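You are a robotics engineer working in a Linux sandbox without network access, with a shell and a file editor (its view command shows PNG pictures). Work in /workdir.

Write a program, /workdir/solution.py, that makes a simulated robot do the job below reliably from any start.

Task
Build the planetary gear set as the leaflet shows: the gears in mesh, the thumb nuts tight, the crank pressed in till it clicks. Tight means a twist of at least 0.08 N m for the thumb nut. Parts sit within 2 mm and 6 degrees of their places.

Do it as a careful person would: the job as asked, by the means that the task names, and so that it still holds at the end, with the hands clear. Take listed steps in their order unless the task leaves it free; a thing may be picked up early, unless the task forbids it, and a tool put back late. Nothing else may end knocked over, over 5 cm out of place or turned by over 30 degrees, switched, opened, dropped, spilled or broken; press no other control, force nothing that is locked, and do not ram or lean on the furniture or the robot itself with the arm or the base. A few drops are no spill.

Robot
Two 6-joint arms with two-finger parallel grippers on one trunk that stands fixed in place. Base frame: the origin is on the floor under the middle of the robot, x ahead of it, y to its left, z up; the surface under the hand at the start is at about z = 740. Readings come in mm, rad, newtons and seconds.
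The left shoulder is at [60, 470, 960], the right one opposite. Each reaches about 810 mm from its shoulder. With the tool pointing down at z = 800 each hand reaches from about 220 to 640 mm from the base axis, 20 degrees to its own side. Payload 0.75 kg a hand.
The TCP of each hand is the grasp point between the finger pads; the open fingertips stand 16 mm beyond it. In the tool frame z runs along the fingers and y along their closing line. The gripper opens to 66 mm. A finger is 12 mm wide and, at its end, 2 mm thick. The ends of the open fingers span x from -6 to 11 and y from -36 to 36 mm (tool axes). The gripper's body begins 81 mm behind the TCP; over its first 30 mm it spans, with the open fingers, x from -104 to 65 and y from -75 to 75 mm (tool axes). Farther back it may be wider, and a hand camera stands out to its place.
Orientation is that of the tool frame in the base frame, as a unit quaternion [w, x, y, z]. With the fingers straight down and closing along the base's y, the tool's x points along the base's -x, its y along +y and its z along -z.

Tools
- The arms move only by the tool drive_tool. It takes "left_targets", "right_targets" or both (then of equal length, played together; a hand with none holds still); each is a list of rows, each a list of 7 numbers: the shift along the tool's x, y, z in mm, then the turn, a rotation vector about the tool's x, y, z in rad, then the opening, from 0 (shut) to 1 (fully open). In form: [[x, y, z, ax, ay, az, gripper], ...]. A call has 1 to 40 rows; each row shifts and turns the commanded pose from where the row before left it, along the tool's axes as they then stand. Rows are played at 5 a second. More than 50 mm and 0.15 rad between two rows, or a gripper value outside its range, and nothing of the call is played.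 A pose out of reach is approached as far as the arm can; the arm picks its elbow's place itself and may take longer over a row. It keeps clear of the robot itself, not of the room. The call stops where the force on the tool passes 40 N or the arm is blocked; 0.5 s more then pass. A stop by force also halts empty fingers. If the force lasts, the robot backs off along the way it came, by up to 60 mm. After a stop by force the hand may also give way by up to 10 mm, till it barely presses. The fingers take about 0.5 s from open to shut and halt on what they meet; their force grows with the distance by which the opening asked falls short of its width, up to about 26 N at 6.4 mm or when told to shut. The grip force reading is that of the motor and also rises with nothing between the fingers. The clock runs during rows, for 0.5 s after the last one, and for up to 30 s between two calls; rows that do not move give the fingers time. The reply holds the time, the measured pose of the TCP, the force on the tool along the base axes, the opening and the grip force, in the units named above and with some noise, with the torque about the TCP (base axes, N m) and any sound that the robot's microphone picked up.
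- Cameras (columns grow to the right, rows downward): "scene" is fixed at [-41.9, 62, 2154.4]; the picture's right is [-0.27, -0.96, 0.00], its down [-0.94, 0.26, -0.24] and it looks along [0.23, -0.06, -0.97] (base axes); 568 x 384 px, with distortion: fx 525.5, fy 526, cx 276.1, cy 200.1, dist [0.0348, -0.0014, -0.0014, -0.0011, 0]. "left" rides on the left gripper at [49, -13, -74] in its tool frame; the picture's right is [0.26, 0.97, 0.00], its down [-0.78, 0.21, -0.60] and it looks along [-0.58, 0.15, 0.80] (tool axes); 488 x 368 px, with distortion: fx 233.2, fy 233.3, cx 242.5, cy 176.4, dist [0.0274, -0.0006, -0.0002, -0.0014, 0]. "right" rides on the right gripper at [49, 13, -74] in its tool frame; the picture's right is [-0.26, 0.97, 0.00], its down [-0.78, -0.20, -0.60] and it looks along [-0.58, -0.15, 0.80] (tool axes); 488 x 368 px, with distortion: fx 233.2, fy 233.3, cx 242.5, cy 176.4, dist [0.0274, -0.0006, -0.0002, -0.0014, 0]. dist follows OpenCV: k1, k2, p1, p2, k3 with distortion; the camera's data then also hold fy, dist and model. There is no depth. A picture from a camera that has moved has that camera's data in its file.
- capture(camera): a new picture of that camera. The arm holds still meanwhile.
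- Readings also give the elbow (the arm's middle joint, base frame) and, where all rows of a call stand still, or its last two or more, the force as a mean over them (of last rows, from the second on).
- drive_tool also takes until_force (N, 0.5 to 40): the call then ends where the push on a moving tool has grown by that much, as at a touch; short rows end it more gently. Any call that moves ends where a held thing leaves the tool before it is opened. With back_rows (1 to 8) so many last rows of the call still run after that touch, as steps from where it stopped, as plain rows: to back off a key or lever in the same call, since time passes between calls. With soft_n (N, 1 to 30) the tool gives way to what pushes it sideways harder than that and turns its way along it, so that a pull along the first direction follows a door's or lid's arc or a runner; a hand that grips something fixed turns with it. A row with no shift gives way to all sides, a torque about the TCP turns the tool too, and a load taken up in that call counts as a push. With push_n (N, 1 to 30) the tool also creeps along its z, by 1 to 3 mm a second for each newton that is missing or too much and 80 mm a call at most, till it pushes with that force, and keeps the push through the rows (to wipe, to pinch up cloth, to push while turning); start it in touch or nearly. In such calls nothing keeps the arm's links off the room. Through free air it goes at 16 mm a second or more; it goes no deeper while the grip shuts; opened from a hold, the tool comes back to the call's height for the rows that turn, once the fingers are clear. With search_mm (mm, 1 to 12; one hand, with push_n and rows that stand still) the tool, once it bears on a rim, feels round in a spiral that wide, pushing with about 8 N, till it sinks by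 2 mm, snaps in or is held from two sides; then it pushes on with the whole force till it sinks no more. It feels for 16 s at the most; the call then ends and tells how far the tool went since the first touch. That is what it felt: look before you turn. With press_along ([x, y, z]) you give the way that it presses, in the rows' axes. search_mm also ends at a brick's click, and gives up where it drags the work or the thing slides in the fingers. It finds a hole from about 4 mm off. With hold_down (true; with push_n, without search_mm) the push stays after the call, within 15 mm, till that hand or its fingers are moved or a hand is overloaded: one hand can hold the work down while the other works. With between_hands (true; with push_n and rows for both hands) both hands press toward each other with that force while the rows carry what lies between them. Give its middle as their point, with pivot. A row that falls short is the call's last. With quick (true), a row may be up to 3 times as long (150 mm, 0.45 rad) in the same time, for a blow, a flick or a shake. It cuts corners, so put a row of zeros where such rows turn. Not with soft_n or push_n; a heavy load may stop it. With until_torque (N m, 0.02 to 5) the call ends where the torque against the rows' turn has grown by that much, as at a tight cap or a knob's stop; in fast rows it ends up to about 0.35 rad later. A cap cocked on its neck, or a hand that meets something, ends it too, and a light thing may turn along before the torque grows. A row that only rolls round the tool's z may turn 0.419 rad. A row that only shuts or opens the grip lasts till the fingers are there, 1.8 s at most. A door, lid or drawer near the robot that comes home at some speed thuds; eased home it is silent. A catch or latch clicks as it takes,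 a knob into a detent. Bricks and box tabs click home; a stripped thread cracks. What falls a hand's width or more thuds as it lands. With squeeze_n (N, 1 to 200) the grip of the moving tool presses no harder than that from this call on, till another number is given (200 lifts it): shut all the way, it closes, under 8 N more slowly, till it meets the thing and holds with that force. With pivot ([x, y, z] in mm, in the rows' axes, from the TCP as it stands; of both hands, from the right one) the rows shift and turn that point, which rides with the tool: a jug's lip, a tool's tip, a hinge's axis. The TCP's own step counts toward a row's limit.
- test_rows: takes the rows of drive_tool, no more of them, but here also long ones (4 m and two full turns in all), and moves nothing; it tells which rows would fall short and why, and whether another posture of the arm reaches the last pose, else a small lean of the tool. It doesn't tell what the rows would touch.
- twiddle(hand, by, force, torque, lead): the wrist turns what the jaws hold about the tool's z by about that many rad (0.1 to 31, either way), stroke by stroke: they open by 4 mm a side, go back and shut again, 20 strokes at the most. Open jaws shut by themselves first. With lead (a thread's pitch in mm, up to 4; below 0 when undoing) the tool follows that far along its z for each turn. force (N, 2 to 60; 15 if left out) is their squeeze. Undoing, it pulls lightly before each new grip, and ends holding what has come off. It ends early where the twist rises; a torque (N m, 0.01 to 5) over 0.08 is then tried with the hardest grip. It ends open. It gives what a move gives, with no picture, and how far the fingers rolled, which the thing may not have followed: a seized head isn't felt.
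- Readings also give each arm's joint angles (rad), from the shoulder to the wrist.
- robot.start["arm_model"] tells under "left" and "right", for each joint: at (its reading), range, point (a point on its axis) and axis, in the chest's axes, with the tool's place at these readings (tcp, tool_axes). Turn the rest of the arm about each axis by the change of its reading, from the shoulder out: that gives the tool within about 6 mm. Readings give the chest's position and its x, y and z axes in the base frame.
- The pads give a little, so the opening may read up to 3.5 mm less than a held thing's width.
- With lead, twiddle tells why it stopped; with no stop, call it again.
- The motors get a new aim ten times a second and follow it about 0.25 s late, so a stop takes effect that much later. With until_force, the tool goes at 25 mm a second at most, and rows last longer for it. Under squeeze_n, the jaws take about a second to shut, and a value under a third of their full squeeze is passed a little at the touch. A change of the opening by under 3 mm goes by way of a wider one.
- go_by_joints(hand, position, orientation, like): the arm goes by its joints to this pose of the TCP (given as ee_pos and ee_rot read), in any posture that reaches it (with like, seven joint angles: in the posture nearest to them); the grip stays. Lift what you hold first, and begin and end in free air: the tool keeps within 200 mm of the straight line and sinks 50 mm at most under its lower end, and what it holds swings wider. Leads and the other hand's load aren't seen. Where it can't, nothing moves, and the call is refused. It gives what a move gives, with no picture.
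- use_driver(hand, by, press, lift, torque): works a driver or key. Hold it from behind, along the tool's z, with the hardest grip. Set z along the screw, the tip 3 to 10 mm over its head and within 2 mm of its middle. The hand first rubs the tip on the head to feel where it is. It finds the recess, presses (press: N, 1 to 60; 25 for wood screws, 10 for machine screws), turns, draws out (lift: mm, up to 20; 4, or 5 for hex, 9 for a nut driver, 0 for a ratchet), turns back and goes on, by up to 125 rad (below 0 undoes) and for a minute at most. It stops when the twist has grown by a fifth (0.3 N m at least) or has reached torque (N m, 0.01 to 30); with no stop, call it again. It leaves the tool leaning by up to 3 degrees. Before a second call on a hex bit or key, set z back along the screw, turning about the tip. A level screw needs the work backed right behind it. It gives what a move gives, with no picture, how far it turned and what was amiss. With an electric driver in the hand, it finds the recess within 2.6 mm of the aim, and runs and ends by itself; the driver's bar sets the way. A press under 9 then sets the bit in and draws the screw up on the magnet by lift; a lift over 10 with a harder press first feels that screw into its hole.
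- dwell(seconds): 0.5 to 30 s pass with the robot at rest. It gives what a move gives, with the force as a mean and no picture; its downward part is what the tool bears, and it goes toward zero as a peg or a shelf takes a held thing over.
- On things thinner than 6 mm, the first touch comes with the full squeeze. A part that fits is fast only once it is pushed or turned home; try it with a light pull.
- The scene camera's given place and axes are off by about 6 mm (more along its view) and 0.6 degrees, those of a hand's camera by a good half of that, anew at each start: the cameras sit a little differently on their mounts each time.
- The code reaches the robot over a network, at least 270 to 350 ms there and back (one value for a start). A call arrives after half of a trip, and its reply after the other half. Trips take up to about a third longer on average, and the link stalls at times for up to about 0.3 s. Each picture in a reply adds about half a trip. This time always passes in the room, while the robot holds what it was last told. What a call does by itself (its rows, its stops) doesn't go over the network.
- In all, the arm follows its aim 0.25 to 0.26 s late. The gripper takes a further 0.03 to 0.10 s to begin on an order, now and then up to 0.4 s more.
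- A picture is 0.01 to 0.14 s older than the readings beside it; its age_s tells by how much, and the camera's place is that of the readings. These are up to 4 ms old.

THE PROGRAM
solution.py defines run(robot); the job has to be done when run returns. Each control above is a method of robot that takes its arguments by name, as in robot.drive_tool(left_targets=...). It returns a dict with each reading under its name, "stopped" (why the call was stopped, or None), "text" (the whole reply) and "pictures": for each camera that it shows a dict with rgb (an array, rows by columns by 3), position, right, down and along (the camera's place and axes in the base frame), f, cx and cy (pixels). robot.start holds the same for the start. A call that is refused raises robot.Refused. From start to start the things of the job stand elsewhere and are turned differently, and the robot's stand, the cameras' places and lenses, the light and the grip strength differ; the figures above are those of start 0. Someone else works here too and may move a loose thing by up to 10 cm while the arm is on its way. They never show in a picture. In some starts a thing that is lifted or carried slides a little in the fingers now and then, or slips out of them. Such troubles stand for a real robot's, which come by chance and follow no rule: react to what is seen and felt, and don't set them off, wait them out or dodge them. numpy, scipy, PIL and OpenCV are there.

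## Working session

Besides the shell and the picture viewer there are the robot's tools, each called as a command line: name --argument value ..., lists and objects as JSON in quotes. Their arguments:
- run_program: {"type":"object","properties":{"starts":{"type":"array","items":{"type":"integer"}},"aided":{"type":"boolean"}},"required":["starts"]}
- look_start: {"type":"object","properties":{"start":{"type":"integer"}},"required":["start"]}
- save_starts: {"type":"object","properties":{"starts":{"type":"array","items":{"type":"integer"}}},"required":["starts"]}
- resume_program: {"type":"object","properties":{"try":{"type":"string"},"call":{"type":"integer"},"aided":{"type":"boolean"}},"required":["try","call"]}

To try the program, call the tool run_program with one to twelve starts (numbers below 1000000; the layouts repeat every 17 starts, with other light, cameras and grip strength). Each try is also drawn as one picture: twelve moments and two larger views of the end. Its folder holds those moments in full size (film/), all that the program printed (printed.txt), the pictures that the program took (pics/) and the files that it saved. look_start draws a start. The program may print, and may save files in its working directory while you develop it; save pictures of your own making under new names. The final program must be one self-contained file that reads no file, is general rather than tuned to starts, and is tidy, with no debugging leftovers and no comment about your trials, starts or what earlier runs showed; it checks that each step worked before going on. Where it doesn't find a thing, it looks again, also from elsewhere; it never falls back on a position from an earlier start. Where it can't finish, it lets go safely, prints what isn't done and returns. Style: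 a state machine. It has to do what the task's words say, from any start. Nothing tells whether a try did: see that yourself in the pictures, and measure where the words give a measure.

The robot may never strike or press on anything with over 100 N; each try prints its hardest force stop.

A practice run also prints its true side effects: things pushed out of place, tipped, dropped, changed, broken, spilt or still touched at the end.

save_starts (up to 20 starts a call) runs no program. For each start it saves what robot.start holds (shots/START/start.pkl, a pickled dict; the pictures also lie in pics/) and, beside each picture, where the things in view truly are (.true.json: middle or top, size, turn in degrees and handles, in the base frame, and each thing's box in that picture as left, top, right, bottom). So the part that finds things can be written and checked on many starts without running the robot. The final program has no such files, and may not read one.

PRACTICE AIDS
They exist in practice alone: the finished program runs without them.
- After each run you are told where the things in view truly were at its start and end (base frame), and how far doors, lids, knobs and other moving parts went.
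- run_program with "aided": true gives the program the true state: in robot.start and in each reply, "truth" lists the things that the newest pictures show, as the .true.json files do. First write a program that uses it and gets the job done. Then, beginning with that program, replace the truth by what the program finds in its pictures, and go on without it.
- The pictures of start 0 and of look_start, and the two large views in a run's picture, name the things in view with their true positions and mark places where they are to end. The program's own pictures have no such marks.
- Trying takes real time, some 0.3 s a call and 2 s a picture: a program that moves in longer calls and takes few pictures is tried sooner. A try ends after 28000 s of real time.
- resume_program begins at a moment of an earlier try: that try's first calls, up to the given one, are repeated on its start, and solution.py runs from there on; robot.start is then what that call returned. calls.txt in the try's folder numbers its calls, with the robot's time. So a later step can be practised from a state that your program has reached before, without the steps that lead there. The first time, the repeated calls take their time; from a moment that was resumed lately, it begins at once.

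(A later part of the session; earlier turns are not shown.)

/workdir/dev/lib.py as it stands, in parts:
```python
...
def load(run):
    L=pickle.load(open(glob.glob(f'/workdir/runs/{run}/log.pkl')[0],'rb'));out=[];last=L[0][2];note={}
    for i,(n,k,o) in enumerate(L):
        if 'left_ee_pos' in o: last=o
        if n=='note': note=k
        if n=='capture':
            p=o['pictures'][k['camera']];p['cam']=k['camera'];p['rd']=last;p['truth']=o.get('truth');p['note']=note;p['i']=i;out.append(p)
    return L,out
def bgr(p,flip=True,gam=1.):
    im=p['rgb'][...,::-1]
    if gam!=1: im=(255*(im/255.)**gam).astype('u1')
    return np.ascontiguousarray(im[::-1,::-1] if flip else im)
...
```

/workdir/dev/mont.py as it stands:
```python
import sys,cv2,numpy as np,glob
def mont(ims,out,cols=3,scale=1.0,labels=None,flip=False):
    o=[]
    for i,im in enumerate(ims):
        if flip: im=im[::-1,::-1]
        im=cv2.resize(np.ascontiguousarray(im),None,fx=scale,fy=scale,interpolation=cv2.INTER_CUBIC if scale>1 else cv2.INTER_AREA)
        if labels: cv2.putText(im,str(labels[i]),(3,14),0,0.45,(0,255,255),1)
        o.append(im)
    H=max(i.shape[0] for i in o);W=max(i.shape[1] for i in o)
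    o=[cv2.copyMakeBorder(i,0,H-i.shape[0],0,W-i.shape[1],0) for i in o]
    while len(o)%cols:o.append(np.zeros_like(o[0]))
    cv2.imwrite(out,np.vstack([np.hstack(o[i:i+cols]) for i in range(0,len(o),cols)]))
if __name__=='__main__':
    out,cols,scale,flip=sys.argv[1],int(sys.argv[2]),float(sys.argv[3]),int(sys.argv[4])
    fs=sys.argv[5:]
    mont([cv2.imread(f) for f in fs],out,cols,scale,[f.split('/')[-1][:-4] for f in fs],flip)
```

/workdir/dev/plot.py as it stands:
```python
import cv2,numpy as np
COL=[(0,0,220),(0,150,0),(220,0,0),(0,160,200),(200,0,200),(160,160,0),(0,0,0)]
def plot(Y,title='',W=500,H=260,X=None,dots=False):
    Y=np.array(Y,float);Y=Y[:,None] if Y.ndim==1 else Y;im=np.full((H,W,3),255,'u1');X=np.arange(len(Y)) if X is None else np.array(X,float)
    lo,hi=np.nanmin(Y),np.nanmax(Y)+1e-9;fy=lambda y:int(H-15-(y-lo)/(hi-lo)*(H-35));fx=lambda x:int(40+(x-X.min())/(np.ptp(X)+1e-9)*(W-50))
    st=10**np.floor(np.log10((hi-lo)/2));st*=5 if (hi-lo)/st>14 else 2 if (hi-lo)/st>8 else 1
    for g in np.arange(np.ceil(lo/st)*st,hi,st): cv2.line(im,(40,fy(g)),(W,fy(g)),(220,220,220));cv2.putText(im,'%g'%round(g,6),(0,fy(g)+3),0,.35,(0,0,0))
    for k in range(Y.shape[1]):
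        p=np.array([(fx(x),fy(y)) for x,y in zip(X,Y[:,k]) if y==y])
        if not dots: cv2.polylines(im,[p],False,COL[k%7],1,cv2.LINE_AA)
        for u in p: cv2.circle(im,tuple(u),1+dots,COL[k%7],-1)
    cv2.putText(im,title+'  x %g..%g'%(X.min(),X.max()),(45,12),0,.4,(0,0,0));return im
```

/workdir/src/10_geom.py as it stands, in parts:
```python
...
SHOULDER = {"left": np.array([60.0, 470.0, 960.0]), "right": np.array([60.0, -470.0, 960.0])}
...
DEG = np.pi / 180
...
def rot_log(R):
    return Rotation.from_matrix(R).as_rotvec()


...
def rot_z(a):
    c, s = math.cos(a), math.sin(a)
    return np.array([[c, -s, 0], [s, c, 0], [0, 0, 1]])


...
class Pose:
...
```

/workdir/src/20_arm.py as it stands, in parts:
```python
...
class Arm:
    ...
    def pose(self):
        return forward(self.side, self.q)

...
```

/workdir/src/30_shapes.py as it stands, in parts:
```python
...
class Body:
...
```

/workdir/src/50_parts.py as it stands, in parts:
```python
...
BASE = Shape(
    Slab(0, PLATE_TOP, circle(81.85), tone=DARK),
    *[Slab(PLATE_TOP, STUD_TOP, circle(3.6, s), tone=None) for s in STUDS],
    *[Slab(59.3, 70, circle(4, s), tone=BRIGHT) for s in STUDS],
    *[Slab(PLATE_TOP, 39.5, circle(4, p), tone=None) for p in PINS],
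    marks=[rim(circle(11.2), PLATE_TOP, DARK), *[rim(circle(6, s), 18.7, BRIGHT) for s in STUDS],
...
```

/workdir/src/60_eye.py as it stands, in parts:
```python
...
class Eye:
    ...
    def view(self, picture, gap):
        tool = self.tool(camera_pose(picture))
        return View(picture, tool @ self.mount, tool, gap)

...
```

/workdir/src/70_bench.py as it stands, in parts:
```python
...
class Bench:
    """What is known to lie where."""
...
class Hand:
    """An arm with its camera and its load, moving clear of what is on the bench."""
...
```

run_program --starts '[0,1,2,4,5,7,8,9,10,12,13,16]' --aided true

```text
start 0: the program ran to its end; ended at 242 s after 83 calls; force stops 0; side effects: none; picture: runs/009_start0/film.png
truly, at the start (base frame, mm): gear set base middle [459.0, 47.0, 775.0], turned -92.0 degrees; ball bearing middle [404.0, 353.0, 756.0], turned -90.0 degrees; ball bearing middle [404.0, 308.0, 756.0], turned -90.0 degrees; ball bearing middle [404.0, 263.0, 756.0], turned -90.0 degrees; ball bearing middle [404.0, 218.0, 756.0], turned -90.0 degrees; ring gear middle [465.0, -135.0, 747.0], turned -62.0 degrees; planet gear middle [614.0, -241.0, 751.0], turned -119.0 degrees; spacer sleeve middle [568.0, 167.0, 753.0], turned -58.0 degrees; planet gear middle [326.0, -108.0, 751.0], turned -80.0 degrees; spacer sleeve middle [321.0, 135.0, 753.0], turned -133.0 degrees; planet gear middle [373.0, -341.0, 751.0], turned 29.0 degrees; spacer sleeve middle [288.0, 22.0, 753.0], turned -159.0 degrees; guide roller middle [226.0, 308.0, 750.0], turned -117.0 degrees; guide roller middle [289.0, 408.0, 750.0], turned 167.0 degrees; guide roller middle [439.0, 443.0, 750.0], turned 20.0 degrees; sun gear middle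 [242.0, 227.0, 763.0], turned -119.0 degrees
truly, at the end (base frame, mm): gear set base middle [459.0, 47.0, 775.0], turned -92.0 degrees; ball bearing middle [404.0, 353.0, 756.0], turned -90.0 degrees; ball bearing middle [404.0, 308.0, 756.0], turned -90.0 degrees; ball bearing middle [404.0, 263.0, 756.0], turned -90.0 degrees; ball bearing middle [404.0, 218.0, 756.0], turned -90.0 degrees; ring gear middle [465.0, -135.0, 747.0], turned -62.0 degrees; planet gear middle [614.0, -241.0, 751.0], turned -119.0 degrees; spacer sleeve middle [568.0, 167.0, 753.0], turned -58.0 degrees; planet gear middle [326.0, -108.0, 751.0], turned -80.0 degrees; spacer sleeve middle [321.0, 135.0, 753.0], turned -133.0 degrees; planet gear middle [373.0, -341.0, 751.0], turned 29.0 degrees; spacer sleeve middle [288.0, 22.0, 753.0], turned -159.0 degrees; guide roller middle [226.0, 308.0, 750.0], turned -117.0 degrees; guide roller middle [289.0, 408.0, 750.0], turned 167.0 degrees; sun gear middle [242.0, 227.0, 763.0], turned -119.0 degrees; spider plate middle [266.0, -345.0, 744.0], turned -168.0 degrees
[3.1 5.3] 740.5
[1, 0, 2, 0, 2] [[0.6, 0.9, -1.7, -1.9, -0.3, 0.8], [0.3, 1.1, -1.9, 0.4, -0.9, -0.5]]
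0.019200000000000002 0.003940017886193803
0.0576 0.034669225760638245

start 1: the program ran to its end; ended at 135 s after 69 calls; force stops 0; side effects: none; picture: runs/009_start1/film.png
truly, at the start (base frame, mm): gear set base middle [479.0, 29.0, 775.0], turned -84.0 degrees; ball bearing middle [452.0, 364.0, 756.0], turned -92.0 degrees; ball bearing middle [451.0, 319.0, 756.0], turned -92.0 degrees; ball bearing middle [450.0, 274.0, 756.0], turned -92.0 degrees; ball bearing middle [449.0, 229.0, 756.0], turned -92.0 degrees; ring gear middle [508.0, -142.0, 747.0], turned -100.0 degrees; planet gear middle [377.0, -165.0, 751.0], turned 174.0 degrees; spacer sleeve middle [413.0, 152.0, 753.0], turned 75.0 degrees; planet gear middle [288.0, -126.0, 751.0], turned 96.0 degrees; spacer sleeve middle [630.0, 144.0, 753.0], turned 4.0 degrees; planet gear middle [616.0, 2.0, 751.0], turned -78.0 degrees; spacer sleeve middle [285.0, 298.0, 753.0], turned -4.0 degrees; guide roller middle [393.0, 422.0, 750.0], turned 169.0 degrees; guide roller middle [615.0, 317.0, 750.0], turned -72.0 degrees; guide roller middle [389.0, 242.0, 750.0], turned 170.0 degrees; sun gear middle [292.0, 143.0, 763.0], turned 109.0 degrees
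truly, at the end (base frame, mm): gear set base middle [479.0, 29.0, 775.0], turned -84.0 degrees; ring gear middle [508.0, -142.0, 747.0], turned -100.0 degrees; planet gear middle [377.0, -165.0, 751.0], turned 174.0 degrees; spacer sleeve middle [413.0, 152.0, 753.0], turned 75.0 degrees; planet gear middle [288.0, -126.0, 751.0], turned 96.0 degrees; spacer sleeve middle [630.0, 144.0, 753.0], turned 4.0 degrees; planet gear middle [616.0, 2.0, 751.0], turned -78.0 degrees; spacer sleeve middle [285.0, 298.0, 753.0], turned -4.0 degrees; guide roller middle [393.0, 422.0, 750.0], turned 169.0 degrees; guide roller middle [615.0, 317.0, 750.0], turned -72.0 degrees; guide roller middle [389.0, 242.0, 750.0], turned 170.0 degrees; sun gear middle [292.0, 143.0, 763.0], turned 109.0 degrees; spider plate middle [388.0, -345.0, 744.0], turned -134.0 degrees; thumb nut middle [345.0, 105.0, 747.0], turned 53.0 degrees; thumb nut middle [531.0, 168.0, 747.0], turned -38.0 degrees; thumb nut middle [534.0, -238.0, 747.0], turned 168.0 degrees
[-0.5 -3.4] 740.5
[3, 0, 0, 0, 0] [[-0.1, 2.2, -2.2, -0.9, -0.8, 2.0], [0.8, 2.2, -2.7, 1.8, -0.1, -0.6]]

start 2: the program ran to its end; ended at 137 s after 75 calls; force stops 0; side effects: none; picture: runs/009_start2/film.png
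truly, at the start (base frame, mm): gear set base middle [534.0, 91.0, 775.0], turned -85.0 degrees; ball bearing middle [504.0, 402.0, 756.0], turned -90.0 degrees; ball bearing middle [504.0, 357.0, 756.0], turned -90.0 degrees; ball bearing middle [504.0, 313.0, 756.0], turned -92.0 degrees; ball bearing middle [504.0, 268.0, 756.0], turned -90.0 degrees; ring gear middle [622.0, -101.0, 747.0], turned -116.0 degrees; planet gear middle [427.0, 269.0, 751.0], turned 20.0 degrees; spacer sleeve middle [669.0, 210.0, 753.0], turned 54.0 degrees; planet gear middle [524.0, -247.0, 751.0], turned 67.0 degrees; spacer sleeve middle [680.0, 130.0, 753.0], turned -133.0 degrees; planet gear middle [459.0, -52.0, 751.0], turned 25.0 degrees; spacer sleeve middle [551.0, 370.0, 759.0], turned 104.0 degrees; guide roller middle [352.0, 162.0, 750.0], turned -170.0 degrees; guide roller middle [391.0, -20.0, 750.0], turned 7.0 degrees; guide roller middle [398.0, 354.0, 750.0], turned -5.0 degrees; sun gear middle [608.0, 214.0, 763.0], turned 48.0 degrees
truly, at the end (base frame, mm): gear set base middle [534.0, 91.0, 775.0], turned -85.0 degrees; ring gear middle [622.0, -101.0, 747.0], turned -116.0 degrees; planet gear middle [427.0, 269.0, 751.0], turned 20.0 degrees; spacer sleeve middle [669.0, 210.0, 753.0], turned 54.0 degrees; planet gear middle [524.0, -247.0, 751.0], turned 67.0 degrees; spacer sleeve middle [680.0, 130.0, 753.0], turned -133.0 degrees; planet gear middle [459.0, -52.0, 751.0], turned 25.0 degrees; guide roller middle [352.0, 162.0, 750.0], turned -170.0 degrees; guide roller middle [391.0, -20.0, 750.0], turned 7.0 degrees; sun gear middle [608.0, 214.0, 763.0], turned 48.0 degrees; spider plate middle [436.0, -313.0, 744.0], turned -152.0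 degrees; thumb nut middle [683.0, 275.0, 747.0], turned -85.0 degrees; thumb nut middle [406.0, 155.0, 747.0], turned 176.0 degrees; thumb nut middle [337.0, 5.0, 747.0], turned 97.0 degrees; crank middle [466.0, 268.0, 750.0], turned 67.0 degrees; peg board middle [553.0, 335.0, 764.0], turned -90.0 degrees
[-0.1  2. ] 740.5
[4, 2, 0, 1, 2] [[-0.8, 0.4, -1.7, -0.8, -1.3, -1.2], [-0.2, 1.6, -1.5, 3.0, -0.9, -3.1]]

start 4: the program ran to its end; ended at 156 s after 87 calls; force stops 0; side effects: none; picture: runs/009_start4/film.png
truly, at the start (base frame, mm): gear set base middle [471.0, -11.0, 775.0], turned -89.0 degrees; ball bearing middle [454.0, 302.0, 756.0], turned -90.0 degrees; ball bearing middle [454.0, 257.0, 756.0], turned -90.0 degrees; ball bearing middle [454.0, 212.0, 756.0], turned -90.0 degrees; ball bearing middle [454.0, 167.0, 756.0], turned -90.0 degrees; ring gear middle [465.0, -222.0, 747.0], turned 136.0 degrees; planet gear middle [611.0, 10.0, 751.0], turned 135.0 degrees; spacer sleeve middle [609.0, 235.0, 753.0], turned -36.0 degrees; planet gear middle [432.0, -364.0, 751.0], turned 7.0 degrees; spacer sleeve middle [376.0, 344.0, 753.0], turned 165.0 degrees; planet gear middle [454.0, -440.0, 751.0], turned 124.0 degrees; spacer sleeve middle [349.0, -31.0, 753.0], turned 58.0 degrees; guide roller middle [314.0, 105.0, 750.0], turned -65.0 degrees; guide roller middle [340.0, -101.0, 750.0], turned 67.0 degrees; guide roller middle [286.0, 219.0, 750.0], turned -15.0 degrees; sun gear middle [681.0, 139.0, 763.0], turned 107.0 degrees
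truly, at the end (base frame, mm): gear set base middle [471.0, -11.0, 775.0], turned -89.0 degrees; ball bearing middle [454.0, 302.0, 756.0], turned -90.0 degrees; ring gear middle [465.0, -222.0, 747.0], turned 136.0 degrees; planet gear middle [611.0, 10.0, 751.0], turned 135.0 degrees; spacer sleeve middle [609.0, 235.0, 753.0], turned -36.0 degrees; planet gear middle [432.0, -364.0, 751.0], turned 7.0 degrees; spacer sleeve middle [376.0, 344.0, 753.0], turned 165.0 degrees; planet gear middle [454.0, -440.0, 751.0], turned 124.0 degrees; spacer sleeve middle [349.0, -31.0, 753.0], turned 58.0 degrees; guide roller middle [314.0, 105.0, 750.0], turned -65.0 degrees; guide roller middle [340.0, -101.0, 750.0], turned 67.0 degrees; guide roller middle [286.0, 219.0, 750.0], turned -15.0 degrees; sun gear middle [681.0, 139.0, 763.0], turned 107.0 degrees; spider plate middle [548.0, -432.0, 744.0], turned 154.0 degrees; thumb nut middle [282.0, -125.0, 747.0], turned -57.0 degrees; peg board middle [503.0, 235.0, 764.0], turned -90.0 degrees
[-2.5  2.7] 740.2
[7, 0, 8, 2, 4] [[0.0, 0.7, -2.7, -2.1, -0.5, 0.8], [-0.3, 1.1, -0.2, -0.1, -1.6, -3.0]]

start 5: the program ran to its end; ended at 142 s after 79 calls; force stops 0; side effects: none; picture: runs/009_start5/film.png
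truly, at the start (base frame, mm): gear set base middle [435.0, 86.0, 775.0], turned -84.0 degrees; ball bearing middle [404.0, 352.0, 756.0], turned -90.0 degrees; ball bearing middle [404.0, 307.0, 756.0], turned -90.0 degrees; ball bearing middle [404.0, 262.0, 756.0], turned -90.0 degrees; ball bearing middle [404.0, 217.0, 756.0], turned -90.0 degrees; ring gear middle [506.0, -115.0, 747.0], turned 60.0 degrees; planet gear middle [291.0, 208.0, 751.0], turned -98.0 degrees; spacer sleeve middle [323.0, 381.0, 753.0], turned 35.0 degrees; planet gear middle [427.0, -298.0, 751.0], turned 50.0 degrees; spacer sleeve middle [594.0, 280.0, 753.0], turned 100.0 degrees; planet gear middle [277.0, -215.0, 751.0], turned 36.0 degrees; spacer sleeve middle [250.0, 292.0, 753.0], turned -177.0 degrees; guide roller middle [577.0, 177.0, 750.0], turned 116.0 degrees; guide roller middle [218.0, 384.0, 750.0], turned 86.0 degrees; guide roller middle [451.0, 447.0, 750.0], turned 98.0 degrees; sun gear middle [567.0, 51.0, 763.0], turned -140.0 degrees
truly, at the end (base frame, mm): gear set base middle [435.0, 86.0, 775.0], turned -84.0 degrees; ball bearing middle [404.0, 352.0, 756.0], turned -90.0 degrees; ball bearing middle [404.0, 307.0, 756.0], turned -90.0 degrees; ball bearing middle [404.0, 262.0, 756.0], turned -90.0 degrees; ball bearing middle [404.0, 217.0, 756.0], turned -90.0 degrees; ring gear middle [506.0, -115.0, 747.0], turned 60.0 degrees; planet gear middle [291.0, 208.0, 751.0], turned -98.0 degrees; spacer sleeve middle [323.0, 381.0, 753.0], turned 35.0 degrees; planet gear middle [427.0, -298.0, 751.0], turned 50.0 degrees; spacer sleeve middle [594.0, 280.0, 753.0], turned 100.0 degrees; planet gear middle [277.0, -215.0, 751.0], turned 36.0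 degrees; spacer sleeve middle [250.0, 292.0, 753.0], turned -177.0 degrees; guide roller middle [577.0, 177.0, 750.0], turned 116.0 degrees; guide roller middle [218.0, 384.0, 750.0], turned 86.0 degrees; guide roller middle [451.0, 447.0, 750.0], turned 98.0 degrees; sun gear middle [567.0, 51.0, 763.0], turned -140.0 degrees
[ 0.4 -0.9] 740.1
[2, 2, 6, 0, 3] [[-0.0, 0.0, -1.7, -1.3, -2.6, 0.4], [-0.3, 0.9, 1.7, 1.8, -0.1, -1.3]]

start 7: the program ran to its end; ended at 142 s after 79 calls; force stops 0; side effects: none; picture: runs/009_start7/film.png
truly, at the start (base frame, mm): gear set base middle [424.0, 100.0, 775.0], turned -90.0 degrees; ball bearing middle [377.0, 399.0, 756.0], turned -90.0 degrees; ball bearing middle [377.0, 354.0, 756.0], turned -90.0 degrees; ball bearing middle [376.0, 309.0, 756.0], turned -90.0 degrees; ball bearing middle [376.0, 264.0, 756.0], turned -90.0 degrees; ring gear middle [552.0, -96.0, 747.0], turned 4.0 degrees; planet gear middle [350.0, -71.0, 751.0], turned -171.0 degrees; spacer sleeve middle [577.0, 225.0, 753.0], turned 78.0 degrees; planet gear middle [398.0, -170.0, 751.0], turned 70.0 degrees; spacer sleeve middle [550.0, 310.0, 753.0], turned 49.0 degrees; planet gear middle [334.0, -208.0, 751.0], turned 90.0 degrees; spacer sleeve middle [421.0, 345.0, 759.0], turned 134.0 degrees; guide roller middle [538.0, 159.0, 750.0], turned 73.0 degrees; guide roller middle [478.0, 462.0, 750.0], turned -152.0 degrees; guide roller middle [225.0, 408.0, 750.0], turned 89.0 degrees; sun gear middle [549.0, 358.0, 763.0], turned 124.0 degrees
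truly, at the end (base frame, mm): gear set base middle [424.0, 100.0, 775.0], turned -90.0 degrees; ball bearing middle [377.0, 399.0, 756.0], turned -90.0 degrees; ball bearing middle [377.0, 354.0, 756.0], turned -90.0 degrees; ball bearing middle [376.0, 309.0, 756.0], turned -90.0 degrees; ball bearing middle [376.0, 264.0, 756.0], turned -90.0 degrees; ring gear middle [552.0, -96.0, 747.0], turned 4.0 degrees; planet gear middle [350.0, -71.0, 751.0], turned -171.0 degrees; spacer sleeve middle [577.0, 225.0, 753.0], turned 78.0 degrees; planet gear middle [398.0, -170.0, 751.0], turned 70.0 degrees; spacer sleeve middle [550.0, 310.0, 753.0], turned 49.0 degrees; planet gear middle [334.0, -208.0, 751.0], turned 90.0 degrees; spacer sleeve middle [421.0, 345.0, 759.0], turned 134.0 degrees; guide roller middle [538.0, 159.0, 750.0], turned 73.0 degrees; guide roller middle [478.0, 462.0, 750.0], turned -152.0 degrees; guide roller middle [225.0, 408.0, 750.0], turned 89.0 degrees; sun gear middle [549.0, 358.0, 763.0], turned 124.0 degrees
miss right 170 0 35 0
[-0.6 -0.9] 739.4
[5, 0, 8, 0, 0] [[1.2, 0.1, -2.2, -0.9, -1.2, 0.7], [-1.6, 1.5, -1.6, 2.2, -0.2, -3.0]]

start 8: the program ran to its end; ended at 132 s after 72 calls; force stops 0; side effects: none; picture: runs/009_start8/film.png
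truly, at the start (base frame, mm): gear set base middle [434.0, 20.0, 775.0], turned -87.0 degrees; ball bearing middle [391.0, 294.0, 756.0], turned -94.0 degrees; ball bearing middle [388.0, 249.0, 756.0], turned -94.0 degrees; ball bearing middle [385.0, 205.0, 756.0], turned -94.0 degrees; ball bearing middle [382.0, 160.0, 756.0], turned -94.0 degrees; ring gear middle [489.0, -178.0, 747.0], turned 25.0 degrees; planet gear middle [295.0, -125.0, 751.0], turned 6.0 degrees; spacer sleeve middle [280.0, -57.0, 753.0], turned -95.0 degrees; planet gear middle [294.0, -233.0, 751.0], turned -162.0 degrees; spacer sleeve middle [248.0, 148.0, 753.0], turned 158.0 degrees; planet gear middle [433.0, -319.0, 751.0], turned -143.0 degrees; spacer sleeve middle [271.0, 189.0, 753.0], turned -104.0 degrees; guide roller middle [326.0, 283.0, 750.0], turned -85.0 degrees; guide roller middle [262.0, 87.0, 750.0], turned -88.0 degrees; guide roller middle [246.0, 11.0, 750.0], turned 126.0 degrees; sun gear middle [469.0, 389.0, 763.0], turned -180.0 degrees
truly, at the end (base frame, mm): gear set base middle [434.0, 20.0, 775.0], turned -87.0 degrees; ball bearing middle [391.0, 294.0, 756.0], turned -94.0 degrees; ball bearing middle [388.0, 249.0, 756.0], turned -94.0 degrees; ball bearing middle [385.0, 205.0, 756.0], turned -94.0 degrees; ball bearing middle [382.0, 160.0, 756.0], turned -94.0 degrees; ring gear middle [489.0, -178.0, 747.0], turned 25.0 degrees; planet gear middle [295.0, -125.0, 751.0], turned 6.0 degrees; spacer sleeve middle [280.0, -57.0, 753.0], turned -95.0 degrees; planet gear middle [294.0, -233.0, 751.0], turned -162.0 degrees; spacer sleeve middle [248.0, 148.0, 753.0], turned 158.0 degrees; planet gear middle [433.0, -319.0, 751.0], turned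 -143.0 degrees; spacer sleeve middle [271.0, 189.0, 753.0], turned -104.0 degrees; guide roller middle [326.0, 283.0, 750.0], turned -85.0 degrees; guide roller middle [262.0, 87.0, 750.0], turned -88.0 degrees; guide roller middle [246.0, 11.0, 750.0], turned 126.0 degrees; sun gear middle [469.0, 389.0, 763.0], turned -180.0 degrees
[-4.  -3.2] 740.6
[4, 2, 0, 0, 0] [[0.6, 0.8, -1.4, -1.4, -1.6, 2.6], [-0.3, 1.8, -2.1, 0.8, -0.7, -2.4]]

start 9: the program ran to its end; ended at 133 s after 69 calls; force stops 0; side effects: none; picture: runs/009_start9/film.png
truly, at the start (base frame, mm): gear set base middle [421.0, -80.0, 775.0], turned -92.0 degrees; ball bearing middle [405.0, 252.0, 756.0], turned -91.0 degrees; ball bearing middle [404.0, 207.0, 756.0], turned -90.0 degrees; ball bearing middle [404.0, 162.0, 756.0], turned -90.0 degrees; ball bearing middle [404.0, 117.0, 756.0], turned -90.0 degrees; ring gear middle [484.0, -293.0, 747.0], turned -132.0 degrees; planet gear middle [334.0, -210.0, 751.0], turned -80.0 degrees; spacer sleeve middle [599.0, 12.0, 753.0], turned -22.0 degrees; planet gear middle [567.0, -475.0, 751.0], turned -102.0 degrees; spacer sleeve middle [347.0, 42.0, 753.0], turned -9.0 degrees; planet gear middle [322.0, -332.0, 751.0], turned -60.0 degrees; spacer sleeve middle [263.0, 162.0, 753.0], turned -154.0 degrees; guide roller middle [257.0, -92.0, 750.0], turned -52.0 degrees; guide roller middle [520.0, 308.0, 750.0], turned 126.0 degrees; guide roller middle [278.0, 53.0, 750.0], turned 143.0 degrees; sun gear middle [594.0, 228.0, 763.0], turned 5.0 degrees
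truly, at the end (base frame, mm): gear set base middle [421.0, -80.0, 775.0], turned -92.0 degrees; ball bearing middle [404.0, 117.0, 756.0], turned -90.0 degrees; ring gear middle [484.0, -293.0, 747.0], turned -132.0 degrees; planet gear middle [334.0, -210.0, 751.0], turned -80.0 degrees; spacer sleeve middle [599.0, 12.0, 753.0], turned -22.0 degrees; planet gear middle [567.0, -475.0, 751.0], turned -102.0 degrees; spacer sleeve middle [347.0, 42.0, 753.0], turned -9.0 degrees; planet gear middle [322.0, -332.0, 751.0], turned -60.0 degrees; spacer sleeve middle [263.0, 162.0, 753.0], turned -154.0 degrees; guide roller middle [257.0, -92.0, 750.0], turned -52.0 degrees; guide roller middle [520.0, 308.0, 750.0], turned 126.0 degrees; guide roller middle [278.0, 53.0, 750.0], turned 143.0 degrees; sun gear middle [594.0, 228.0, 763.0], turned 5.0 degrees; spider plate middle [570.0, -132.0, 744.0], turned -78.0 degrees; thumb nut middle [287.0, 294.0, 747.0], turned 44.0 degrees; thumb nut middle [271.0, 103.0, 747.0], turned 169.0 degrees
[8.2 5. ] 739.7
[0, 1, 1, 0, 1] [[1.0, -0.0, -1.5, -1.8, -2.5, -0.3], [-1.0, 1.9, -0.4, 1.3, 0.0, -1.0]]

start 10: the program ran to its end; ended at 140 s after 73 calls; force stops 0; side effects: none; picture: runs/009_start10/film.png
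truly, at the start (base frame, mm): gear set base middle [488.0, 24.0, 775.0], turned 97.0 degrees; ball bearing middle [383.0, 301.0, 756.0], turned -89.0 degrees; ball bearing middle [383.0, 256.0, 756.0], turned -89.0 degrees; ball bearing middle [384.0, 211.0, 756.0], turned -89.0 degrees; ball bearing middle [384.0, 166.0, 756.0], turned -89.0 degrees; ring gear middle [512.0, -157.0, 747.0], turned 114.0 degrees; planet gear middle [273.0, -358.0, 751.0], turned -134.0 degrees; spacer sleeve middle [327.0, 85.0, 753.0], turned 139.0 degrees; planet gear middle [260.0, -99.0, 751.0], turned 4.0 degrees; spacer sleeve middle [561.0, 151.0, 753.0], turned -106.0 degrees; planet gear middle [423.0, -354.0, 751.0], turned 107.0 degrees; spacer sleeve middle [334.0, -57.0, 753.0], turned 167.0 degrees; guide roller middle [285.0, 320.0, 750.0], turned -159.0 degrees; guide roller middle [404.0, 363.0, 750.0], turned 34.0 degrees; guide roller middle [482.0, 398.0, 750.0], turned 172.0 degrees; sun gear middle [265.0, 202.0, 763.0], turned 169.0 degrees
truly, at the end (base frame, mm): gear set base middle [488.0, 24.0, 775.0], turned 97.0 degrees; ball bearing middle [383.0, 301.0, 756.0], turned -89.0 degrees; ball bearing middle [383.0, 256.0, 756.0], turned -89.0 degrees; ball bearing middle [384.0, 211.0, 756.0], turned -89.0 degrees; ball bearing middle [384.0, 166.0, 756.0], turned -89.0 degrees; ring gear middle [512.0, -157.0, 747.0], turned 114.0 degrees; planet gear middle [273.0, -358.0, 751.0], turned -134.0 degrees; spacer sleeve middle [327.0, 85.0, 753.0], turned 139.0 degrees; planet gear middle [260.0, -99.0, 751.0], turned 4.0 degrees; spacer sleeve middle [561.0, 151.0, 753.0], turned -106.0 degrees; planet gear middle [423.0, -354.0, 751.0], turned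 107.0 degrees; spacer sleeve middle [334.0, -57.0, 753.0], turned 167.0 degrees; guide roller middle [285.0, 320.0, 750.0], turned -159.0 degrees; guide roller middle [404.0, 363.0, 750.0], turned 34.0 degrees; sun gear middle [265.0, 202.0, 763.0], turned 169.0 degrees; spider plate middle [552.0, -358.0, 744.0], turned -119.0 degrees
[ 4.  -1.4] 741.0
[2, 2, 0, 2, 1] [[2.1, 1.1, -2.8, -1.3, -3.2, 2.6], [-1.5, 3.3, 0.1, 0.8, 0.0, -1.6]]

start 12: the program ran to its end; ended at 148 s after 86 calls; force stops 0; side effects: none; picture: runs/009_start12/film.png
truly, at the start (base frame, mm): gear set base middle [421.0, -42.0, 775.0], turned -112.0 degrees; ball bearing middle [438.0, 279.0, 756.0], turned -100.0 degrees; ball bearing middle [430.0, 235.0, 756.0], turned -100.0 degrees; ball bearing middle [422.0, 190.0, 756.0], turned -100.0 degrees; ball bearing middle [415.0, 146.0, 756.0], turned -100.0 degrees; ring gear middle [521.0, -232.0, 747.0], turned -92.0 degrees; planet gear middle [570.0, -328.0, 751.0], turned 177.0 degrees; spacer sleeve middle [547.0, 342.0, 753.0], turned 117.0 degrees; planet gear middle [526.0, -398.0, 751.0], turned 174.0 degrees; spacer sleeve middle [480.0, 188.0, 759.0], turned 72.0 degrees; planet gear middle [231.0, -323.0, 751.0], turned -175.0 degrees; spacer sleeve middle [255.0, -56.0, 753.0], turned 146.0 degrees; guide roller middle [561.0, 67.0, 750.0], turned -80.0 degrees; guide roller middle [335.0, 253.0, 750.0], turned 138.0 degrees; guide roller middle [278.0, 178.0, 750.0], turned -156.0 degrees; sun gear middle [310.0, 106.0, 763.0], turned -99.0 degrees
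truly, at the end (base frame, mm): gear set base middle [421.0, -42.0, 775.0], turned -112.0 degrees; ball bearing middle [438.0, 279.0, 756.0], turned -100.0 degrees; ball bearing middle [430.0, 235.0, 756.0], turned -100.0 degrees; ball bearing middle [422.0, 190.0, 756.0], turned -100.0 degrees; ring gear middle [521.0, -232.0, 747.0], turned -92.0 degrees; planet gear middle [570.0, -328.0, 751.0], turned 177.0 degrees; spacer sleeve middle [547.0, 342.0, 753.0], turned 117.0 degrees; planet gear middle [526.0, -398.0, 751.0], turned 174.0 degrees; spacer sleeve middle [480.0, 188.0, 759.0], turned 72.0 degrees; planet gear middle [231.0, -323.0, 751.0], turned -175.0 degrees; spacer sleeve middle [255.0, -56.0, 753.0], turned 146.0 degrees; guide roller middle [561.0, 67.0, 750.0], turned -80.0 degrees; sun gear middle [310.0, 106.0, 763.0], turned -99.0 degrees; spider plate middle [427.0, -472.0, 744.0], turned 72.0 degrees; thumb nut middle [258.0, 7.0, 747.0], turned -177.0 degrees; thumb nut middle [257.0, -180.0, 747.0], turned -151.0 degrees
[-6.   3.3] 740.5
[1, 3, 8, 8, 0] [[0.8, 0.4, -3.7, -2.3, -1.5, -0.0], [-0.9, 2.9, -1.1, 2.4, 0.5, -2.3]]

start 13: the program ran to its end; ended at 139 s after 70 calls; force stops 0; side effects: none; picture: runs/009_start13/film.png
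truly, at the start (base frame, mm): gear set base middle [519.0, -22.0, 775.0], turned 95.0 degrees; ball bearing middle [428.0, 328.0, 756.0], turned -80.0 degrees; ball bearing middle [435.0, 284.0, 756.0], turned -80.0 degrees; ball bearing middle [443.0, 240.0, 756.0], turned -80.0 degrees; ball bearing middle [452.0, 195.0, 756.0], turned -79.0 degrees; ring gear middle [341.0, -212.0, 747.0], turned 153.0 degrees; planet gear middle [505.0, -277.0, 751.0], turned 89.0 degrees; spacer sleeve middle [326.0, -13.0, 753.0], turned -4.0 degrees; planet gear middle [581.0, -399.0, 751.0], turned 19.0 degrees; spacer sleeve middle [552.0, 97.0, 753.0], turned -49.0 degrees; planet gear middle [331.0, -350.0, 751.0], turned -142.0 degrees; spacer sleeve middle [608.0, 91.0, 753.0], turned -14.0 degrees; guide roller middle [704.0, 276.0, 750.0], turned 64.0 degrees; guide roller middle [613.0, 151.0, 750.0], turned 148.0 degrees; guide roller middle [280.0, 301.0, 750.0], turned 53.0 degrees; sun gear middle [322.0, 53.0, 763.0], turned -26.0 degrees
truly, at the end (base frame, mm): gear set base middle [519.0, -22.0, 775.0], turned 95.0 degrees; ball bearing middle [428.0, 328.0, 756.0], turned -80.0 degrees; ball bearing middle [435.0, 284.0, 756.0], turned -80.0 degrees; ball bearing middle [443.0, 240.0, 756.0], turned -80.0 degrees; ball bearing middle [452.0, 195.0, 756.0], turned -79.0 degrees; ring gear middle [341.0, -212.0, 747.0], turned 153.0 degrees; planet gear middle [505.0, -277.0, 751.0], turned 89.0 degrees; spacer sleeve middle [326.0, -13.0, 753.0], turned -4.0 degrees; planet gear middle [581.0, -399.0, 751.0], turned 19.0 degrees; spacer sleeve middle [552.0, 97.0, 753.0], turned -49.0 degrees; planet gear middle [331.0, -350.0, 751.0], turned -142.0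 degrees; spacer sleeve middle [608.0, 91.0, 753.0], turned -14.0 degrees; guide roller middle [704.0, 276.0, 750.0], turned 64.0 degrees; guide roller middle [613.0, 151.0, 750.0], turned 148.0 degrees; guide roller middle [280.0, 301.0, 750.0], turned 53.0 degrees; sun gear middle [322.0, 53.0, 763.0], turned -26.0 degrees
[ 0.1 -5. ] 738.3
[0, 0, 1, 0, 3] [[0.9, 0.1, -2.5, -1.4, -1.7, 0.9], [-0.8, 1.3, 0.2, 1.9, -1.0, -1.8]]

start 16: the program ran to its end; ended at 142 s after 80 calls; force stops 0; side effects: none; picture: runs/009_start16/film.png
truly, at the start (base frame, mm): gear set base middle [603.0, 52.0, 775.0], turned -78.0 degrees; ball bearing middle [568.0, 355.0, 756.0], turned -83.0 degrees; ball bearing middle [573.0, 310.0, 756.0], turned -83.0 degrees; ball bearing middle [579.0, 265.0, 756.0], turned -83.0 degrees; ball bearing middle [584.0, 221.0, 756.0], turned -83.0 degrees; ring gear middle [611.0, -150.0, 747.0], turned -149.0 degrees; planet gear middle [359.0, 50.0, 751.0], turned -162.0 degrees; spacer sleeve middle [670.0, 231.0, 759.0], turned -6.0 degrees; planet gear middle [498.0, -371.0, 751.0], turned -124.0 degrees; spacer sleeve middle [371.0, 272.0, 753.0], turned 55.0 degrees; planet gear middle [318.0, -217.0, 751.0], turned 9.0 degrees; spacer sleeve middle [399.0, 238.0, 753.0], turned 24.0 degrees; guide roller middle [412.0, -8.0, 750.0], turned -108.0 degrees; guide roller middle [462.0, 213.0, 750.0], turned -135.0 degrees; guide roller middle [446.0, 436.0, 750.0], turned -116.0 degrees; sun gear middle [476.0, 279.0, 763.0], turned -47.0 degrees
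truly, at the end (base frame, mm): gear set base middle [603.0, 52.0, 775.0], turned -78.0 degrees; ball bearing middle [568.0, 355.0, 756.0], turned -83.0 degrees; ball bearing middle [573.0, 310.0, 756.0], turned -83.0 degrees; ball bearing middle [579.0, 265.0, 756.0], turned -83.0 degrees; ball bearing middle [584.0, 221.0, 756.0], turned -83.0 degrees; ring gear middle [611.0, -150.0, 747.0], turned -149.0 degrees; planet gear middle [359.0, 50.0, 751.0], turned -162.0 degrees; spacer sleeve middle [670.0, 231.0, 759.0], turned -6.0 degrees; planet gear middle [498.0, -371.0, 751.0], turned -124.0 degrees; planet gear middle [318.0, -217.0, 751.0], turned 9.0 degrees; guide roller middle [412.0, -8.0, 750.0], turned -108.0 degrees; guide roller middle [462.0, 213.0, 750.0], turned -135.0 degrees; guide roller middle [446.0, 436.0, 750.0], turned -116.0 degrees; sun gear middle [476.0, 279.0, 763.0], turned -47.0 degrees; spider plate middle [466.0, -145.0, 744.0], turned 43.0 degrees; thumb nut middle [413.0, 119.0, 747.0], turned -85.0 degrees
miss right 180 -80 0 0
[7.5 0.1] 739.8
[2, 1, 3, 0, 8] [[-0.6, 1.6, -3.7, -1.3, -0.2, 2.1], [-0.3, 0.9, -0.0, 1.8, 0.4, -4.4]]
```

```bash
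cd /workdir && cat >> dev/lib.py <<'E'
class Fake:
    def capture(s,camera): return {'pictures':{camera:s.p}}
def restore(run):
    "hands with the calibration that the run noted, and views of its pictures"
    L,P=load(run);r=Fake();r.start=L[0][2];bench=Bench();H={h:Hand(r,h,bench) for h in SHOULDER};H['left'].other,H['right'].other=H['right'],H['left']
    res=[k for n,k,o in L if n=='note' and k['tag']=='result'][-1]
    for h,(off,err,p,R) in res['cal'].items(): H[h].arm.offsets,H[h].eye.error,H[h].eye.stated=off,err,Pose(p,R)
    bench.table=res['table'];x,y,a=res['stand'][-1];bench.base=Body(BASE,Pose([x,y,bench.table],rot_z(a)))
    V=[H[p['cam']].eye.view(p,p['rd'][p['cam']+'_finger_gap']) for p in P if p['cam']!='scene']
    return L,H,bench,V
def truths(L,upto=None):
    T={}
    for n,k,o in L[:upto]:
        for t in o.get('truth') or (): T[t['name'],tuple(np.round(np.array(t['centre'])/8).astype(int))]=t
    return list(T.values())
E
cat > /tmp/a.py <<'E'
import sys; sys.path.insert(0,'dev')
from lib import *
for s in (0,1,2,4,5,7,8,9,10,12,13,16):
    L,H,b,V=restore(f'009_start{s}')
    w=[o['wall'] for n,k,o in L if 'wall' in o]
    print(s,round(w[0][0]%10000),round(w[-1][1]-w[0][0]),len(truths(L)),b.base.pose.p-truths(L)[0]['centre'])
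    for h in H.values(): print('   ',h.arm.offsets/DEG,h.eye.error/[1,1,1,DEG,DEG,DEG],h.eye.stated.p,rot_log(h.eye.stated.R)*1000)
print(truths(L)[0])
mont([bgr(v.picture) for v in V[:12]],'v/a.png',4,.9)
E
python /tmp/a.py
```

```text
0 8204 187 19 [  3.07   5.33 -34.52]
    [-0.99  0.22 -0.2   4.51  0.26 -2.49] [ 0.77 -4.41 -0.8  -0.12  0.09 -0.35] [ 48.74 -12.78 -74.01] [-543.82 -418.   1262.48]
    [ 1.15 -0.1  -0.44 -0.73 -2.14 -1.08] [ 1.4   4.21 -2.27  0.12 -0.27  0.3 ] [ 48.1   12.87 -74.11] [-448.49 -581.99 1758.38]
1 8208 120 17 [ -0.46  -3.35 -34.47]
    [-0.61 -0.21  0.2   0.68 -1.01 -1.49] [-1.71 -0.76  3.56 -0.06 -0.27  0.06] [ 48.64 -12.92 -74.07] [-544.23 -418.39 1263.77]
    [ 0.88 -0.08  0.1  -3.06  0.06  1.04] [ 4.79  0.39 -0.17  0.13  0.28 -0.14] [ 49.16  12.72 -74.05] [-448.53 -582.39 1758.81]
2 8210 118 18 [ -0.09   2.02 -34.53]
    [-1.1   0.37 -0.74  3.27  1.1   2.85] [ 1.5  -1.88 -0.97 -0.13 -0.37  0.34] [ 48.59 -12.76 -73.83] [-543.53 -419.03 1263.96]
    [-0.78 -0.09 -0.38  2.45  0.54  1.03] [ 1.8  -0.31 -2.26  0.1   0.16  0.38] [ 48.37  12.16 -74.39] [-447.41 -583.35 1760.06]
4 8131 151 18 [ -2.47   2.74 -34.77]
    [ 0.2   0.18 -0.32  0.82  2.31 -2.14] [-4.93 -2.11 -1.16  0.12 -0.12 -0.25] [ 48.78 -12.91 -74.11] [-544.03 -419.41 1264.31]
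    [-0.27 -0.28  0.32  1.48 -0.   -0.91] [ 3.43  0.26 -3.56 -0.57  0.07 -0.12] [ 48.59  13.65 -74.23] [-448.38 -583.87 1760.11]
5 8131 140 17 [  0.43  -0.87 -34.85]
    [-0.18 -0.7   0.96  0.35 -1.21 -1.87] [ 2.94  3.33 -2.55 -0.03 -0.06  0.11] [ 48.62 -12.91 -73.87] [-544.21 -417.35 1263.97]
    [ 0.6   0.06  0.02 -1.74 -0.31 -3.11] [-0.62  4.62  1.06 -0.23  0.1   0.24] [ 48.32  12.2  -74.24] [-447.56 -581.94 1759.73]
7 8131 141 19 [ -0.64  -0.86 -35.56]
    [-0.37 -0.18  0.4   0.78 -0.58  0.33] [-1.09 -4.21  3.3   0.08  0.23  0.01] [ 48.54 -12.96 -74.16] [-545.57 -418.47 1262.43]
    [ 0.59 -0.09 -0.03 -1.46  0.15 -0.13] [-0.83 -0.19  0.15  0.14 -0.21 -0.13] [ 49.06  12.21 -74.27] [-449.76 -582.15 1758.59]
8 8167 129 18 [ -3.96  -3.18 -34.36]
    [-0.72 -0.36  0.36  0.73 -0.38  3.29] [-2.75 -1.35  7.7  -0.02 -0.09 -0.12] [ 48.66 -12.91 -74.11] [-544.49 -415.96 1264.59]
    [-1.75  0.1  -0.22  2.72  3.66 -0.49] [-0.04 -1.79  3.09  0.29 -0.1  -0.06] [ 48.57  12.37 -74.3 ] [-447.22 -580.   1760.66]
9 8169 127 18 [  8.18   5.01 -35.3 ]
    [ 0.93 -0.01 -0.16 -0.48  0.18  4.19] [-0.93 -3.24 -0.49 -0.12 -0.08  0.2 ] [ 48.82 -12.9  -74.12] [-545.95 -418.86 1262.91]
    [ 0.88  0.03 -0.08 -0.8  -3.28 -2.46] [-0.78 -2.19  2.9  -0.04  0.09 -0.16] [ 48.62  13.54 -74.3 ] [-449.85 -582.47 1759.3 ]
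10 8131 133 20 [  3.98  -1.35 -34.03]
    [-0.79  0.05 -0.47  1.4  -1.08  1.84] [-4.43 -1.32 -0.91 -0.59  0.21 -0.03] [ 48.53 -12.95 -73.85] [-542.75 -417.41 1264.47]
    [-1.07 -0.08  0.01  1.93 -0.23 -0.35] [-0.5   2.62 -2.43 -0.06  0.09 -0.09] [ 48.62  12.33 -74.22] [-447.17 -581.96 1760.26]
12 8165 141 19 [ -6.     3.34 -34.54]
    [-0.68  0.49 -0.87  3.44  4.07  3.43] [-0.7  -4.03 -7.94  0.04  0.15 -0.38] [ 48.54 -12.93 -73.9 ] [-544.07 -416.84 1264.92]
    [-0.82 -0.5   0.33  3.31  0.6   3.02] [ 3.05 -0.33 -1.94 -0.12 -0.04  0.11] [ 48.91  12.41 -74.25] [-448.01 -580.97 1760.39]
13 8208 124 18 [  0.08  -5.01 -36.66]
    [-1.15 -0.06  0.26  1.45 -2.22 -3.75] [-1.   -2.27 -0.57  0.22  0.15 -0.21] [ 48.6  -12.77 -73.98] [-545.67 -419.23 1265.08]
    [-0.44  0.23 -0.17 -0.55  1.47 -2.51] [-1.04  1.85 -0.55 -0.34 -0.3   0.18] [ 47.87  12.41 -74.3 ] [-449.64 -583.44 1760.9 ]
16 8166 139 19 [  7.51   0.12 -35.19]
    [-0.67  0.29 -0.47  1.69 -1.86 -0.93] [-2.94 -2.81  2.52  0.08 -0.17 -0.43] [ 48.61 -12.89 -73.87] [-544.13 -417.57 1263.77]
    [-0.31  0.02 -0.28  0.14 -0.99 -1.19] [ 2.57 -2.34  1.92 -0.19 -0.18 -0.02] [ 47.89  13.19 -74.38] [-449.   -582.93 1760.05]
{'name': 'gear set base', 'centre': [603.0, 52.0, 775.0], 'size': [164.0, 164.0, 71.0], 'yaw': -78.0, 'tilt': 0, 'foot_top_z': [740.0, 811.0]}
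```

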